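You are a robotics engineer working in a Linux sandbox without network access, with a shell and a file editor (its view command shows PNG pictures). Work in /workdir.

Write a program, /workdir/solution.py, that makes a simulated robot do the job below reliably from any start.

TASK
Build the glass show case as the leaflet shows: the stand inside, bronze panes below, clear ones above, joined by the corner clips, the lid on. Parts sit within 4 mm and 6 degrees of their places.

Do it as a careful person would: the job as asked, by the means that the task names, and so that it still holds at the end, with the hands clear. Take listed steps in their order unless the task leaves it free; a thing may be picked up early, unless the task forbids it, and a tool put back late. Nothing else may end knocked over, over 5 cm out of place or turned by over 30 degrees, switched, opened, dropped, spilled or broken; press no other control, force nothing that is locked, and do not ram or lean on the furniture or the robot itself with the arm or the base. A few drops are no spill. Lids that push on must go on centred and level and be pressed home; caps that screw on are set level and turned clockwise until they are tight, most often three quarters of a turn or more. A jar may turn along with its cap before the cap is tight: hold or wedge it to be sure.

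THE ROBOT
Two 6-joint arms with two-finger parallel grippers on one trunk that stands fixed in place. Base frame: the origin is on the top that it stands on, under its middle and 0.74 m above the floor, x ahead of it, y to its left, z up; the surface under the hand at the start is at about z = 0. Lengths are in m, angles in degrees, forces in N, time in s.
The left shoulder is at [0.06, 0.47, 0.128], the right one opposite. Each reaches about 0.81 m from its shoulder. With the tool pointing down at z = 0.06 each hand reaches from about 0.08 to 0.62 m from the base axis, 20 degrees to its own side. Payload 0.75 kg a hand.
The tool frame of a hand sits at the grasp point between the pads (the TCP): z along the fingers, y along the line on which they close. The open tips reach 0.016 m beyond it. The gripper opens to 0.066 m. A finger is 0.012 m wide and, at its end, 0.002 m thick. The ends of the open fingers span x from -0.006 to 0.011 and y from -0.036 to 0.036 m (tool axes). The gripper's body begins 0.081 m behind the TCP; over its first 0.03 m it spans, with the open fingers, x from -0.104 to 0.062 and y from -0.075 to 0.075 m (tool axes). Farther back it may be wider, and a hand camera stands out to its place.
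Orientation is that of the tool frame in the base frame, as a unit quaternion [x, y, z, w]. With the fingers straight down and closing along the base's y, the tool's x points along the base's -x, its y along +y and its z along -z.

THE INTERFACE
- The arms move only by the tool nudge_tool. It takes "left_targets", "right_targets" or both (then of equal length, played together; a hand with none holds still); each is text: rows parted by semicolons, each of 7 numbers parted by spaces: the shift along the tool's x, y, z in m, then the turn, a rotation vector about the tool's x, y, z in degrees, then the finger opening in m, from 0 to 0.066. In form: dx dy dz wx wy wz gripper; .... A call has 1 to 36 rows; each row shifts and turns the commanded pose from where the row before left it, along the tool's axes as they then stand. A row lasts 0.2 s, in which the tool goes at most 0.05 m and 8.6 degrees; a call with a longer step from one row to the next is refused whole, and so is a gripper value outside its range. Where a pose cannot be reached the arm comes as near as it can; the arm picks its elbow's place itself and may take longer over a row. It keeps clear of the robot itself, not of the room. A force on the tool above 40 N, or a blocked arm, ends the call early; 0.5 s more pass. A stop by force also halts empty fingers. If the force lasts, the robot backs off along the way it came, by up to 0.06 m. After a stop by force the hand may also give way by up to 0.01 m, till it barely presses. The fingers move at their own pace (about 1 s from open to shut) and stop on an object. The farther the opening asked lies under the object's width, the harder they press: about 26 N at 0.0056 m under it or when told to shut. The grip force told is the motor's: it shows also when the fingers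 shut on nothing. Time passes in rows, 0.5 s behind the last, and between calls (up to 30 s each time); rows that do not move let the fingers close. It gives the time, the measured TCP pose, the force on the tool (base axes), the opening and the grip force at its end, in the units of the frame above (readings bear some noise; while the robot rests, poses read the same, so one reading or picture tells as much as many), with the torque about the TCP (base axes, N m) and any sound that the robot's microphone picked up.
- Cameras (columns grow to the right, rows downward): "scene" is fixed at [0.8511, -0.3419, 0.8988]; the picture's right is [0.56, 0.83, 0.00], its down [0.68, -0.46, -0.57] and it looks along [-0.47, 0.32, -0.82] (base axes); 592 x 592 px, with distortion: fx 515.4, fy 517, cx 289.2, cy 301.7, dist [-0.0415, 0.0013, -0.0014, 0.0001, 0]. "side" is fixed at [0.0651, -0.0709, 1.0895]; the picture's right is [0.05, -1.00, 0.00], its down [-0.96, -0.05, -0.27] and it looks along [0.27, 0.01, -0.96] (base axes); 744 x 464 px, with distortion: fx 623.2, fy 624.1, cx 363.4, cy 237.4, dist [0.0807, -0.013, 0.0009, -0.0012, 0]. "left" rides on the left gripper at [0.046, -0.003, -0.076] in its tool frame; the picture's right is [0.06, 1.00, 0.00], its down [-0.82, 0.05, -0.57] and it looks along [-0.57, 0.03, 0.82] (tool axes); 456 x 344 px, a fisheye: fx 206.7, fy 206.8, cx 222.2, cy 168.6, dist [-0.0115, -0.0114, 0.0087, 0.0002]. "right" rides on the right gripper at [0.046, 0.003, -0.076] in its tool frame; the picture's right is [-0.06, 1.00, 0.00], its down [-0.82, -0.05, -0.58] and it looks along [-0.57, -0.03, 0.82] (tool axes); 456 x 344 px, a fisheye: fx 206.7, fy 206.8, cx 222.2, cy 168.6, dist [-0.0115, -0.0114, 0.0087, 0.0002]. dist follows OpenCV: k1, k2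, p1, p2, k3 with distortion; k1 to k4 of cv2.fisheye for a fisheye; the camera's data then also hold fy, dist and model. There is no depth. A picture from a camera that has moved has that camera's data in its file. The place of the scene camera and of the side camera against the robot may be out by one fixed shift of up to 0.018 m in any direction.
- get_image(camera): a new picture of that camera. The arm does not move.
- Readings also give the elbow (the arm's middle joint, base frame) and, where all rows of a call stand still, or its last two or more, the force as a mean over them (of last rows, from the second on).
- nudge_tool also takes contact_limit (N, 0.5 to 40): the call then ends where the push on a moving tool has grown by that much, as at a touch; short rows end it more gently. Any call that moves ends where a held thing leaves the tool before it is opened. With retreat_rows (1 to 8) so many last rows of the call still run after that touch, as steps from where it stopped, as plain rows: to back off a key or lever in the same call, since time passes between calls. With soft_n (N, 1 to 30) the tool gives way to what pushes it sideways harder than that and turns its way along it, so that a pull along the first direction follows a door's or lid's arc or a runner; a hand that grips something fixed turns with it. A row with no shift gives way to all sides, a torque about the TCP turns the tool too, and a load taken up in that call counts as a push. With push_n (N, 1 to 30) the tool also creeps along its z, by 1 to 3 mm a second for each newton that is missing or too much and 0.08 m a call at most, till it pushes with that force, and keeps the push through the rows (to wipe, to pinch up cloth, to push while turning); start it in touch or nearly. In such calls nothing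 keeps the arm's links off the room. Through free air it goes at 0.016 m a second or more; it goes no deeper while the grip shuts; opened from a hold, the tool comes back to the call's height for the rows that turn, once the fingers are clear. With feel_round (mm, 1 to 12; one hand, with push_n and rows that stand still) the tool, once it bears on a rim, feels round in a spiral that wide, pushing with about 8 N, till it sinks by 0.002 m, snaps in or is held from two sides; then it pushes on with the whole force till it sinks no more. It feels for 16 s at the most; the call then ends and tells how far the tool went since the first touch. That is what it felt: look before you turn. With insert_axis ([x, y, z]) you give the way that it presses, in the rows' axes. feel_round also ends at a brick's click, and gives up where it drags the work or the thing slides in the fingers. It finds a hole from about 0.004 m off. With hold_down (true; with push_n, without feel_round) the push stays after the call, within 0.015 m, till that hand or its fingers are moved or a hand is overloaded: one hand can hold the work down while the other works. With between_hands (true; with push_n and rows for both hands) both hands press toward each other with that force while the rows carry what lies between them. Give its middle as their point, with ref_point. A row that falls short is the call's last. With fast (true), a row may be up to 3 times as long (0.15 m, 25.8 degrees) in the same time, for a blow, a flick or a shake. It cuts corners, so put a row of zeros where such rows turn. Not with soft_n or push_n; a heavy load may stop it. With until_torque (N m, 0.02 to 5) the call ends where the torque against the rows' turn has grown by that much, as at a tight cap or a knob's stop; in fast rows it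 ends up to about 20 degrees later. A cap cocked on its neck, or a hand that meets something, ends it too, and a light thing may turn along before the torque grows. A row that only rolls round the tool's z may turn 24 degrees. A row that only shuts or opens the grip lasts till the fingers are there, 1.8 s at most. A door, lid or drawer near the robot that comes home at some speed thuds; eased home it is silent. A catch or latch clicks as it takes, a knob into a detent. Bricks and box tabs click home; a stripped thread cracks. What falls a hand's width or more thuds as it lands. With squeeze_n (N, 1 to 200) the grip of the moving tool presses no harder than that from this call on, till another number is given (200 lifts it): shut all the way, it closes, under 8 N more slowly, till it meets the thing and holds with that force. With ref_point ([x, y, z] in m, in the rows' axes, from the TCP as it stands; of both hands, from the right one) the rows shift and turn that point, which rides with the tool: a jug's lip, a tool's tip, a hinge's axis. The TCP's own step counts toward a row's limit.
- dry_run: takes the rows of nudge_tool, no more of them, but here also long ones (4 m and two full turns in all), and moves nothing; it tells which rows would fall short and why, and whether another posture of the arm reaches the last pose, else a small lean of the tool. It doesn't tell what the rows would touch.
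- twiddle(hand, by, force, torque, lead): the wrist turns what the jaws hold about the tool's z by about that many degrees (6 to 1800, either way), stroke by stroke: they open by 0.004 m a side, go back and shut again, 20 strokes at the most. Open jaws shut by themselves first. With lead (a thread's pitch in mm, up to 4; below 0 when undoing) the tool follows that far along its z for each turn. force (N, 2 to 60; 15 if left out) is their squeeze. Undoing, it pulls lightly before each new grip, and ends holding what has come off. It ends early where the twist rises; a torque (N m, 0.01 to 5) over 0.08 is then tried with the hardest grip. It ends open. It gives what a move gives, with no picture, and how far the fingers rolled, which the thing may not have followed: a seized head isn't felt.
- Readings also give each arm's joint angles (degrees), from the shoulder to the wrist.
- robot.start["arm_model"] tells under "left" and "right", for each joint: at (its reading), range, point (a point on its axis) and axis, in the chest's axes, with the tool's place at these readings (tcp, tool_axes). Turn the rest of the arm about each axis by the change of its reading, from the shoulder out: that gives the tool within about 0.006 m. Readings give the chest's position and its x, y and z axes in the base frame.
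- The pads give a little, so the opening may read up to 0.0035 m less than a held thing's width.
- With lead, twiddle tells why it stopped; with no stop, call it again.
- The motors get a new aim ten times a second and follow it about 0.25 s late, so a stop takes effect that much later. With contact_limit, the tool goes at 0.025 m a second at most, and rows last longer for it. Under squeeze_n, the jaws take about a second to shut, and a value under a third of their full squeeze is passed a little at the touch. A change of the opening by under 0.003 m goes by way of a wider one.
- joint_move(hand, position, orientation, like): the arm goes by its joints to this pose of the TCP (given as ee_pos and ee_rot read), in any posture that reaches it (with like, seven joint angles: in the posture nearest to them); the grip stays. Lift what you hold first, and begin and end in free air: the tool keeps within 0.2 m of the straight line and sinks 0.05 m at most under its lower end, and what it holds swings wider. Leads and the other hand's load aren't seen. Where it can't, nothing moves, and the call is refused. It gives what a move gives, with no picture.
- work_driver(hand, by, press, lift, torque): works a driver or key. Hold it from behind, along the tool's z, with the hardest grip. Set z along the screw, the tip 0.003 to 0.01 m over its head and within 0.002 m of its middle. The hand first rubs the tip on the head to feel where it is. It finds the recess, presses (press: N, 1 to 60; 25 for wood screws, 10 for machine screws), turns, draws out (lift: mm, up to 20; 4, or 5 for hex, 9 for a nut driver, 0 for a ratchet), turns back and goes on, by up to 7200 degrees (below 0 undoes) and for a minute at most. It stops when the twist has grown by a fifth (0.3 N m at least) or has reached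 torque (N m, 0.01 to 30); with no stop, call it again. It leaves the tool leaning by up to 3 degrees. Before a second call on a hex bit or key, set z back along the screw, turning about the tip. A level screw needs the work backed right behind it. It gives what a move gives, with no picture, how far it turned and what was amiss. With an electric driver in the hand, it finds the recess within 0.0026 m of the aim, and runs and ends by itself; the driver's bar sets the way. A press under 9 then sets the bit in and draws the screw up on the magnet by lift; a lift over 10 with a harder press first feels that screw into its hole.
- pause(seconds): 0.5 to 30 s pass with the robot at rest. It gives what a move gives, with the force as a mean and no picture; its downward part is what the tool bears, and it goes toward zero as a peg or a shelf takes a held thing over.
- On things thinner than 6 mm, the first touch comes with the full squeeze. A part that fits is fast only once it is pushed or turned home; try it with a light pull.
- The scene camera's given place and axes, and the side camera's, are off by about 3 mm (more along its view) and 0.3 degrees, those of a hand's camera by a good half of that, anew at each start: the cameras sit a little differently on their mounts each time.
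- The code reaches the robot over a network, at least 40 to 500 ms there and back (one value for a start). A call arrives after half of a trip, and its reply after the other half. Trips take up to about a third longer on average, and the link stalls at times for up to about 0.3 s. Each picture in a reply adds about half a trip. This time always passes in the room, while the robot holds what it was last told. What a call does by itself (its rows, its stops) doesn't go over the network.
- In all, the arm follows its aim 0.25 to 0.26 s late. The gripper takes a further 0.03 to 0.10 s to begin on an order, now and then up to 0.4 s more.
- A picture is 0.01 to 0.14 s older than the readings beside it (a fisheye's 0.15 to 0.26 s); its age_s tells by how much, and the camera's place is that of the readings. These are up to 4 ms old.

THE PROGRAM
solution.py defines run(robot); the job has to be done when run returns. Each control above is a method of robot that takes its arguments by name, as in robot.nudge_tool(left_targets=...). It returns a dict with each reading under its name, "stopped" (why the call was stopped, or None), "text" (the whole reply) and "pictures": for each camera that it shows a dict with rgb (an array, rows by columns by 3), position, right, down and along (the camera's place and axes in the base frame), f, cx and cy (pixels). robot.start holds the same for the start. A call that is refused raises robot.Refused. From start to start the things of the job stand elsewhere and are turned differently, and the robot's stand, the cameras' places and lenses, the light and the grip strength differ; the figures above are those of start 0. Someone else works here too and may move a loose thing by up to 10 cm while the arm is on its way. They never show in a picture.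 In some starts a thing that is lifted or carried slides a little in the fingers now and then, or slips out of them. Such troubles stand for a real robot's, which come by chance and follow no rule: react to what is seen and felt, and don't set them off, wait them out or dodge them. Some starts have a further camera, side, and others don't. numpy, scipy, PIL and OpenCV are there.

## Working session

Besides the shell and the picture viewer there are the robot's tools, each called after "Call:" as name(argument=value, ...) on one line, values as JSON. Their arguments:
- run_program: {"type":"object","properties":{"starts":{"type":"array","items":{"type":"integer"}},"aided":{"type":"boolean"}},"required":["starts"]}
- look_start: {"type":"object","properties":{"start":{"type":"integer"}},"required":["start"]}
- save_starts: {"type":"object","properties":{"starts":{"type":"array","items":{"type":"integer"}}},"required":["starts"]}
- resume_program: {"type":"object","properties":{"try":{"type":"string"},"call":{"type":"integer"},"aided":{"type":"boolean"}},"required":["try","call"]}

Start 0 reads:
clock: 0.0
left_ee_pos: [0.3474, 0.0693, 0.2327]
left_ee_rot: [0.001, 1.0, 0.005, -0.004]
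left_force: [0.1, -0.5, 0.0]
left_torque: [-0.01, 0.01, -0.01]
left_width: 0.0661
left_finger_force: 0.0
left_joint angles: [54.3, 31.3, 0.0, 43.4, 0.1, 106.1, 54.2]
left_elbow: [0.1834, 0.3032, 0.3558]
right_ee_pos: [0.2872, -0.2074, 0.3002]
right_ee_rot: [-0.001, 1.0, -0.003, -0.003]
right_force: [0.7, -0.7, -0.2]
right_torque: [0.0, -0.01, 0.0]
right_width: 0.0658
right_finger_force: 0.1
right_joint angles: [49.1, -0.3, 0.0, 76.5, 0.0, 104.4, 49.0]
right_elbow: [0.0987, -0.4271, 0.4277]
chest position: [-0.0001, -0.0002, 0.128]
chest axes: [[1.0, 0.0, 0.0], [0.0, 1.0, 0.0], [0.0, 0.0, 1.0]]
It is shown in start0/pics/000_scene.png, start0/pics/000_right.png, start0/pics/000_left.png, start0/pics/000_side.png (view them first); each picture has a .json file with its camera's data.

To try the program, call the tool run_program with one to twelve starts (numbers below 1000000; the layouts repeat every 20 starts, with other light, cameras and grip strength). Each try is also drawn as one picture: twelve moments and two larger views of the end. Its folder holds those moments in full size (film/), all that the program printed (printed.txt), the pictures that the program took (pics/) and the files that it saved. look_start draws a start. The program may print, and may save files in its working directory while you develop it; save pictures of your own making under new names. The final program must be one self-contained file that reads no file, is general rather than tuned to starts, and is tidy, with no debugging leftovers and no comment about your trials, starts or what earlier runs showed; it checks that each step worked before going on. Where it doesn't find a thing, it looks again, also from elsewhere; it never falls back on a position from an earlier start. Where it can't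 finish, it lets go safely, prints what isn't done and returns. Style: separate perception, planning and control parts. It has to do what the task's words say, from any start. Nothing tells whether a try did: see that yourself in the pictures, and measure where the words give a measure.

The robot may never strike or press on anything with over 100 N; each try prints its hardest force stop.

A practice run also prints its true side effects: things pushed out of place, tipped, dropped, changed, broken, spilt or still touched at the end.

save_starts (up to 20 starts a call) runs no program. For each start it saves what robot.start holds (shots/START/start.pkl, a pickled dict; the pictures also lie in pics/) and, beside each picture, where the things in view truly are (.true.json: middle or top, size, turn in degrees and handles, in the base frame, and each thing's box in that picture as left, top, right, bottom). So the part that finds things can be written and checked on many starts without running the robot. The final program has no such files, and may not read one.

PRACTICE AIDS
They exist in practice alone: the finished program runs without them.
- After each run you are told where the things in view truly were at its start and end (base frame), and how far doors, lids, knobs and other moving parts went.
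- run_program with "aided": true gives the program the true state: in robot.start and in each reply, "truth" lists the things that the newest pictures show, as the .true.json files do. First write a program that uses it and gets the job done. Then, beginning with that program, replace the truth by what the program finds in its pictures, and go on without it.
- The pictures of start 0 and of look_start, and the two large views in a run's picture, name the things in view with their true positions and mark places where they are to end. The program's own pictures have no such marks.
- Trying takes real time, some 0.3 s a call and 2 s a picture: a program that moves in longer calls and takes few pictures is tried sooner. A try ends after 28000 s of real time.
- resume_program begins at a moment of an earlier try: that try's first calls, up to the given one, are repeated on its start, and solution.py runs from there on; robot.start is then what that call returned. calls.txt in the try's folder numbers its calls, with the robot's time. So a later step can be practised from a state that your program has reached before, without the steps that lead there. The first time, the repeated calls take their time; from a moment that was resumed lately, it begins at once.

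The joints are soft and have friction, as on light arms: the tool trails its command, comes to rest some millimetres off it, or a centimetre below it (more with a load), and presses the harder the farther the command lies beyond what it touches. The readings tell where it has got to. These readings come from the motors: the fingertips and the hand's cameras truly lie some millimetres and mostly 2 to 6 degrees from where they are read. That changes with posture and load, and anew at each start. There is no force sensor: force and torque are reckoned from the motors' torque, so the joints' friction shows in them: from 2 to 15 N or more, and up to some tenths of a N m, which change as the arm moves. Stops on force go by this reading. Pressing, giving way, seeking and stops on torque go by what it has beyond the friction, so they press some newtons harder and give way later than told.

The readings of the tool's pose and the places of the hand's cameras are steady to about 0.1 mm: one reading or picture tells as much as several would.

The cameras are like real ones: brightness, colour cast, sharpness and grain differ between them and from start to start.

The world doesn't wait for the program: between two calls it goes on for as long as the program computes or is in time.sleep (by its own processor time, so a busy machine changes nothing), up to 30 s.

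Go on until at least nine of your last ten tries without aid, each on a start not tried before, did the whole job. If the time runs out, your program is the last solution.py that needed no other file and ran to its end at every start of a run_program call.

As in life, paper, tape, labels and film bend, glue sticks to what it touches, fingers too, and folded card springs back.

```bash
cd /workdir; ls -laR . | head -60; for f in start0/pics/*.json; do echo $f; cat $f; echo; done; nproc; free -g; python3 -V
```

```text
.:
total 16
drwxr-xr-x  4 agent agent 4096 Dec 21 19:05 .
drwxr-xr-x 22 root  root  4096 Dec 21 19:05 ..
drwxr-xr-x  2 agent agent 4096 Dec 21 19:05 pics
drwxr-xr-x  3 agent agent 4096 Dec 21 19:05 start0

./pics:
total 8
drwxr-xr-x 2 agent agent 4096 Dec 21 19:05 .
drwxr-xr-x 4 agent agent 4096 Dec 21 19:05 ..

./start0:
total 12
drwxr-xr-x 3 agent agent 4096 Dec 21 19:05 .
drwxr-xr-x 4 agent agent 4096 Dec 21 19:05 ..
drwxr-xr-x 2 agent agent 4096 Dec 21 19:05 pics

./start0/pics:
total 1420
drwxr-xr-x 2 agent agent   4096 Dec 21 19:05 .
drwxr-xr-x 3 agent agent   4096 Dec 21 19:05 ..
-rw-r--r-- 1 agent agent    273 Jan  1  1970 000_left.json
-rw-r--r-- 1 agent agent 218729 Jan  1  1970 000_left.png
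-rw-r--r-- 1 agent agent    277 Jan  1  1970 000_right.json
-rw-r--r-- 1 agent agent 218509 Jan  1  1970 000_right.png
-rw-r--r-- 1 agent agent    276 Jan  1  1970 000_scene.json
-rw-r--r-- 1 agent agent 532620 Jan  1  1970 000_scene.png
-rw-r--r-- 1 agent agent    276 Jan  1  1970 000_side.json
-rw-r--r-- 1 agent agent 449408 Jan  1  1970 000_side.png
start0/pics/000_left.json
{"position": [0.3022, 0.0659, 0.3096], "right": [-0.0599, 0.9982, 0.0122], "down": [0.8222, 0.0424, 0.5675], "along": [0.566, 0.044, -0.8233], "f": 206.7, "cx": 222.2, "cy": 168.6, "fy": 206.8, "dist": [-0.0115, -0.0114, 0.0087, 0.0002], "model": "fisheye", "age_s": 0.213}
start0/pics/000_right.json
{"position": [0.2417, -0.2037, 0.3773], "right": [0.0553, 0.9984, -0.007], "down": [0.8209, -0.0415, 0.5696], "along": [0.5684, -0.0372, -0.8219], "f": 206.7, "cx": 222.2, "cy": 168.6, "fy": 206.8, "dist": [-0.0115, -0.0114, 0.0087, 0.0002], "model": "fisheye", "age_s": 0.227}
start0/pics/000_scene.json
{"position": [0.8511, -0.3419, 0.8988], "right": [0.5593, 0.829, 0.0], "down": [0.6796, -0.4585, -0.5727], "along": [-0.4747, 0.3203, -0.8198], "f": 515.4, "cx": 289.2, "cy": 301.7, "fy": 517.0, "dist": [-0.0415, 0.0013, -0.0014, 0.0001, 0], "model": "radial", "age_s": 0.036}
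start0/pics/000_side.json
{"position": [0.0651, -0.0709, 1.0895], "right": [0.049, -0.9988, 0.0], "down": [-0.9619, -0.0472, -0.2692], "along": [0.2688, 0.0132, -0.9631], "f": 623.2, "cx": 363.4, "cy": 237.4, "fy": 624.1, "dist": [0.0807, -0.013, 0.0009, -0.0012, 0], "model": "radial", "age_s": 0.035}
2
               total        used        free      shared  buff/cache   available
Mem:               3           0           3           0           0           3
Swap:              0           0           0
Python 3.13.15
```

View /workdir/start0/pics/000_scene.png

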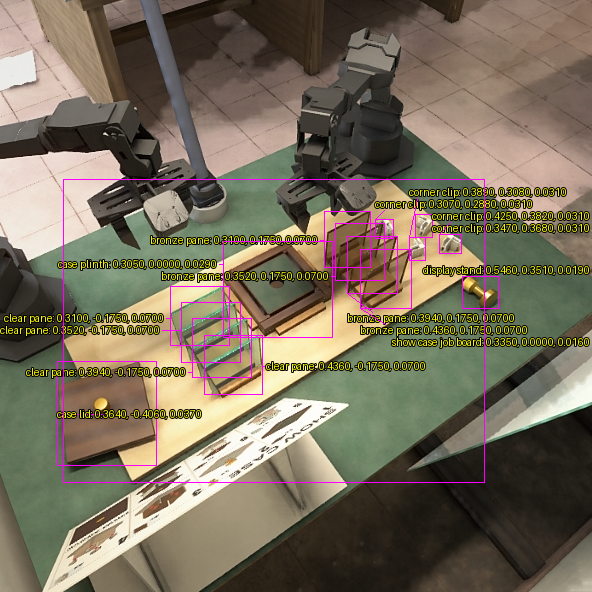

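View /workdir/start0/pics/000_side.png

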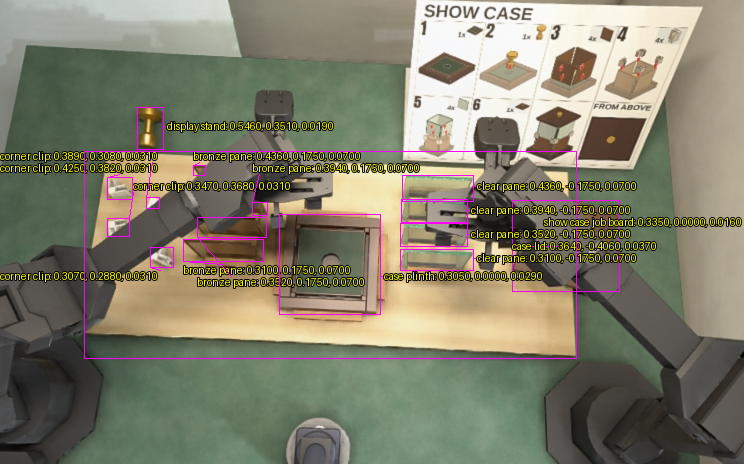

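View /workdir/start0/pics/000_left.png

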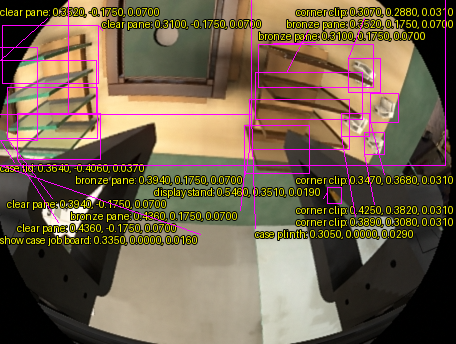

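View /workdir/start0/pics/000_right.png

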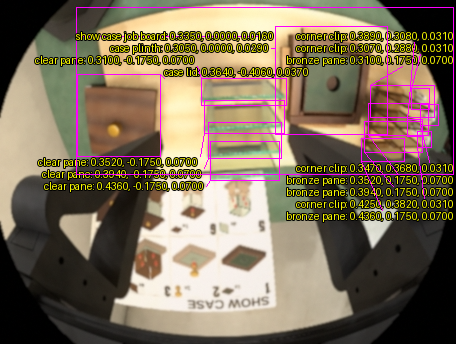

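Call:
save_starts(starts=[0,1,2,3,4,5,6,7,8,9,10,11,12,13,14,15,16,17,18,19])

```text
shots/0: start.pkl, pics/000_scene.true.json, pics/000_right.true.json, pics/000_left.true.json, pics/000_side.true.json
shots/1: start.pkl, pics/000_scene.true.json, pics/000_right.true.json, pics/000_left.true.json, pics/000_side.true.json
shots/2: start.pkl, pics/000_scene.true.json, pics/000_right.true.json, pics/000_left.true.json, pics/000_side.true.json
shots/3: start.pkl, pics/000_scene.true.json, pics/000_right.true.json, pics/000_left.true.json, pics/000_side.true.json
shots/4: start.pkl, pics/000_scene.true.json, pics/000_right.true.json, pics/000_left.true.json, pics/000_side.true.json
shots/5: start.pkl, pics/000_scene.true.json, pics/000_right.true.json, pics/000_left.true.json, pics/000_side.true.json
shots/6: start.pkl, pics/000_scene.true.json, pics/000_right.true.json, pics/000_left.true.json, pics/000_side.true.json
shots/7: start.pkl, pics/000_scene.true.json, pics/000_right.true.json, pics/000_left.true.json, pics/000_side.true.json
shots/8: start.pkl, pics/000_scene.true.json, pics/000_right.true.json, pics/000_left.true.json, pics/000_side.true.json
shots/9: start.pkl, pics/000_scene.true.json, pics/000_right.true.json, pics/000_left.true.json, pics/000_side.true.json
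shots/10: start.pkl, pics/000_scene.true.json, pics/000_right.true.json, pics/000_left.true.json, pics/000_side.true.json
shots/11: start.pkl, pics/000_scene.true.json, pics/000_right.true.json, pics/000_left.true.json, pics/000_side.true.json
shots/12: start.pkl, pics/000_scene.true.json, pics/000_right.true.json, pics/000_left.true.json, pics/000_side.true.json
shots/13: start.pkl, pics/000_scene.true.json, pics/000_right.true.json, pics/000_left.true.json, pics/000_side.true.json
shots/14: start.pkl, pics/000_scene.true.json, pics/000_right.true.json, pics/000_left.true.json, pics/000_side.true.json
shots/15: start.pkl, pics/000_scene.true.json, pics/000_right.true.json, pics/000_left.true.json, pics/000_side.true.json
shots/16: start.pkl, pics/000_scene.true.json, pics/000_right.true.json, pics/000_left.true.json, pics/000_side.true.json
shots/17: start.pkl, pics/000_scene.true.json, pics/000_right.true.json, pics/000_left.true.json, pics/000_side.true.json
shots/18: start.pkl, pics/000_scene.true.json, pics/000_right.true.json, pics/000_left.true.json, pics/000_side.true.json
shots/19: start.pkl, pics/000_scene.true.json, pics/000_right.true.json, pics/000_left.true.json, pics/000_side.true.json
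```

```bash
cd /workdir; ls -R shots/0 shots/1; cat shots/0/pics/000_scene.true.json; echo; python3 -c "
import pickle
s=pickle.load(open('shots/0/start.pkl','rb'))
for k,v in s.items():
    if k=='pictures':
        for c,p in v.items(): print(c,{a:(b if a!='rgb' else b.shape) for a,b in p.items()})
    else: print(k,':',v)
"; pip list 2>/dev/null
```

```text
shots/0:
pics
start.pkl

shots/0/pics:
000_left.json
000_left.png
000_left.true.json
000_right.json
000_right.png
000_right.true.json
000_scene.json
000_scene.png
000_scene.true.json
000_side.json
000_side.png
000_side.true.json

shots/1:
pics
start.pkl

shots/1/pics:
000_left.json
000_left.png
000_left.true.json
000_right.json
000_right.png
000_right.true.json
000_scene.json
000_scene.png
000_scene.true.json
000_side.json
000_side.png
000_side.true.json
{"time_s": 0.0, "things": [{"name": "display stand", "centre": [0.546, 0.351, 0.019], "size": [0.044, 0.044, 0.068], "yaw": 83.0, "tilt": 83, "foot_top_z": [-0.016, 0.054], "box": [462, 276, 498, 308]}, {"name": "case lid", "centre": [0.364, -0.406, 0.037], "size": [0.152, 0.152, 0.043], "yaw": -104.0, "tilt": 0, "foot_top_z": [0.015, 0.058], "box": [57, 361, 156, 465]}, {"name": "bronze pane", "centre": [0.31, 0.175, 0.07], "size": [0.109, 0.005, 0.109], "yaw": -90.0, "tilt": 0, "foot_top_z": [0.015, 0.124], "box": [324, 211, 370, 267]}, {"name": "clear pane", "centre": [0.31, -0.175, 0.07], "size": [0.109, 0.005, 0.109], "yaw": -90.0, "tilt": 0, "foot_top_z": [0.015, 0.124], "box": [170, 286, 229, 345]}, {"name": "corner clip", "centre": [0.347, 0.368, 0.031], "size": [0.029, 0.029, 0.031], "yaw": 16.0, "tilt": 0, "foot_top_z": [0.015, 0.046], "box": [415, 214, 432, 237]}, {"name": "bronze pane", "centre": [0.352, 0.175, 0.07], "size": [0.109, 0.005, 0.109], "yaw":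 -90.0, "tilt": 0, "foot_top_z": [0.015, 0.124], "box": [335, 223, 384, 280]}, {"name": "clear pane", "centre": [0.352, -0.175, 0.07], "size": [0.109, 0.005, 0.109], "yaw": -90.0, "tilt": 0, "foot_top_z": [0.015, 0.124], "box": [181, 302, 240, 362]}, {"name": "corner clip", "centre": [0.307, 0.288, 0.031], "size": [0.029, 0.029, 0.031], "yaw": 73.0, "tilt": 0, "foot_top_z": [0.015, 0.046], "box": [375, 219, 393, 238]}, {"name": "bronze pane", "centre": [0.394, 0.175, 0.07], "size": [0.109, 0.005, 0.109], "yaw": -90.0, "tilt": 0, "foot_top_z": [0.015, 0.124], "box": [347, 236, 397, 293]}, {"name": "clear pane", "centre": [0.394, -0.175, 0.07], "size": [0.109, 0.005, 0.109], "yaw": -90.0, "tilt": 0, "foot_top_z": [0.015, 0.124], "box": [192, 318, 251, 377]}, {"name": "corner clip", "centre": [0.425, 0.382, 0.031], "size": [0.029, 0.029, 0.031], "yaw": 103.0, "tilt": 0, "foot_top_z": [0.015, 0.046], "box": [439, 234, 461, 253]}, {"name": "bronze pane", "centre": [0.436, 0.175, 0.07], "size": [0.109, 0.005, 0.109], "yaw": -90.0, "tilt": 0, "foot_top_z": [0.015, 0.124], "box": [360, 249, 411, 308]}, {"name": "clear pane", "centre": [0.436, -0.175, 0.07], "size": [0.109, 0.005, 0.109], "yaw": -90.0, "tilt": 0, "foot_top_z": [0.015, 0.124], "box": [204, 335, 262, 394]}, {"name": "corner clip", "centre": [0.389, 0.308, 0.031], "size": [0.029, 0.029, 0.031], "yaw": -12.0, "tilt": 0, "foot_top_z": [0.015, 0.046], "box": [409, 237, 425, 260]}, {"name": "case plinth", "centre": [0.305, 0.0, 0.029], "size": [0.164, 0.164, 0.028], "yaw": -90.0, "tilt": 0, "foot_top_z": [0.015, 0.043], "box": [223, 241, 332, 337]}, {"name": "show case job board", "centre": [0.335, 0.0, 0.016], "size": [0.84, 0.33, 0.031], "yaw": -90.0, "tilt": 0, "foot_top_z": [0.0, 0.031], "box": [63, 179, 484, 482]}]}
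stopped : None
text : clock: 0.0
left_ee_pos: [0.3474, 0.0693, 0.2327]
left_ee_rot: [0.001, 1.0, 0.005, -0.004]
left_force: [0.1, -0.5, 0.0]
left_torque: [-0.01, 0.01, -0.01]
left_width: 0.0661
left_finger_force: 0.0
left_joint angles: [54.3, 31.3, 0.0, 43.4, 0.1, 106.1, 54.2]
left_elbow: [0.1834, 0.3032, 0.3558]
right_ee_pos: [0.2872, -0.2074, 0.3002]
right_ee_rot: [-0.001, 1.0, -0.003, -0.003]
right_force: [0.7, -0.7, -0.2]
right_torque: [0.0, -0.01, 0.0]
right_width: 0.0658
right_finger_force: 0.1
right_joint angles: [49.1, -0.3, 0.0, 76.5, 0.0, 104.4, 49.0]
right_elbow: [0.0987, -0.4271, 0.4277]
chest position: [-0.0001, -0.0002, 0.128]
chest axes: [[1.0, 0.0, 0.0], [0.0, 1.0, 0.0], [0.0, 0.0, 1.0]]
clock : 0.0
left_ee_pos : [0.3474, 0.0693, 0.2327]
left_ee_rot : [0.001, 1.0, 0.005, -0.004]
left_force : [0.1, -0.5, 0.0]
left_torque : [-0.01, 0.01, -0.01]
left_width : 0.0661
left_finger_force : 0.0
left_joint angles : [54.3, 31.3, 0.0, 43.4, 0.1, 106.1, 54.2]
left_elbow : [0.1834, 0.3032, 0.3558]
right_ee_pos : [0.2872, -0.2074, 0.3002]
right_ee_rot : [-0.001, 1.0, -0.003, -0.003]
right_force : [0.7, -0.7, -0.2]
right_torque : [0.0, -0.01, 0.0]
right_width : 0.0658
right_finger_force : 0.1
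right_joint angles : [49.1, -0.3, 0.0, 76.5, 0.0, 104.4, 49.0]
right_elbow : [0.0987, -0.4271, 0.4277]
chest position : [-0.0001, -0.0002, 0.128]
chest axes : [[1.0, 0.0, 0.0], [0.0, 1.0, 0.0], [0.0, 0.0, 1.0]]
scene {'position': array([ 0.8511, -0.3419,  0.8988]), 'right': array([0.5593, 0.829 , 0.    ]), 'down': array([ 0.6796, -0.4585, -0.5727]), 'along': array([-0.4747,  0.3203, -0.8198]), 'f': 515.4, 'cx': 289.2, 'cy': 301.7, 'fy': 517.0, 'dist': array([-0.0415,  0.0013, -0.0014,  0.0001,  0.    ]), 'model': 'radial', 'age_s': 0.036, 'rgb': (592, 592, 3)}
right {'position': array([ 0.2417, -0.2037,  0.3773]), 'right': array([ 0.0553,  0.9984, -0.007 ]), 'down': array([ 0.8209, -0.0415,  0.5696]), 'along': array([ 0.5684, -0.0372, -0.8219]), 'f': 206.7, 'cx': 222.2, 'cy': 168.6, 'fy': 206.8, 'dist': array([-0.0115, -0.0114,  0.0087,  0.0002]), 'model': 'fisheye', 'age_s': 0.227, 'rgb': (344, 456, 3)}
left {'position': array([0.3022, 0.0659, 0.3096]), 'right': array([-0.0599,  0.9982,  0.0122]), 'down': array([0.8222, 0.0424, 0.5675]), 'along': array([ 0.566 ,  0.044 , -0.8233]), 'f': 206.7, 'cx': 222.2, 'cy': 168.6, 'fy': 206.8, 'dist': array([-0.0115, -0.0114,  0.0087,  0.0002]), 'model': 'fisheye', 'age_s': 0.213, 'rgb': (344, 456, 3)}
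side {'position': array([ 0.0651, -0.0709,  1.0895]), 'right': array([ 0.049 , -0.9988,  0.    ]), 'down': array([-0.9619, -0.0472, -0.2692]), 'along': array([ 0.2688,  0.0132, -0.9631]), 'f': 623.2, 'cx': 363.4, 'cy': 237.4, 'fy': 624.1, 'dist': array([ 0.0807, -0.013 ,  0.0009, -0.0012,  0.    ]), 'model': 'radial', 'age_s': 0.035, 'rgb': (464, 744, 3)}
arm_model : {'left': {'at': [54.32, 31.32, 0.0, 43.38, 0.08, 106.14, 54.17], 'range': [[-175.0, 175.0], [-104.0, 70.0], [0.0, 0.0], [2.0, 178.0], [-175.0, 175.0], [-105.0, 126.0], [-175.0, 175.0]], 'point': [[0.06, 0.47, -0.048], [0.06, 0.47, 0.0], [0.06, 0.47, 0.0], [0.1806, 0.302, 0.2253], [0.2932, 0.1453, 0.2781], [0.3494, 0.0669, 0.3045], [0.3484, 0.0681, 0.1997]], 'axis': [[0.0, 0.0, -1.0], [0.8123, 0.5833, 0.0], [0.0, 0.0, 0.0], [0.8123, 0.5833, 0.0], [-0.5626, 0.7835, -0.2637], [0.8125, 0.583, -0.0014], [0.0098, -0.0112, 0.9999]], 'slides': [False, False, False, False, False, False, False], 'tcp': [0.3476, 0.0692, 0.1047], 'tool_axes': [[-1.0, 0.0022, 0.009], [0.0023, 0.9999, 0.0112], [-0.009, 0.0112, -0.9999]]}, 'right': {'at': [49.12, -0.3, 0.0, 76.49, 0.03, 104.38, 48.96], 'range': [[-175.0, 175.0], [-104.0, 70.0], [0.0, 0.0], [2.0, 178.0], [-175.0, 175.0], [-105.0, 126.0], [-175.0, 175.0]], 'point': [[0.06, -0.47, -0.048], [0.06, -0.47, 0.0], [0.06, -0.47, 0.0], [0.098, -0.4262, 0.3003], [0.2251, -0.2793, 0.3481], [0.2886, -0.2059, 0.3719], [0.2879, -0.2067, 0.2672]], 'axis': [[0.0, 0.0, 1.0], [-0.756, 0.6545, 0.0], [0.0, 0.0, 0.0], [-0.756, 0.6545, 0.0], [0.6356, 0.7342, 0.2386], [-0.7561, 0.6544, 0.0005], [-0.0069, -0.0072, -1.0]], 'slides': [False, False, False, False, False, False, False], 'tcp': [0.2873, -0.2073, 0.1722], 'tool_axes': [[-1.0, -0.002, 0.0061], [-0.002, 1.0, -0.0072], [-0.0061, -0.0072, -1.0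]]}}
```

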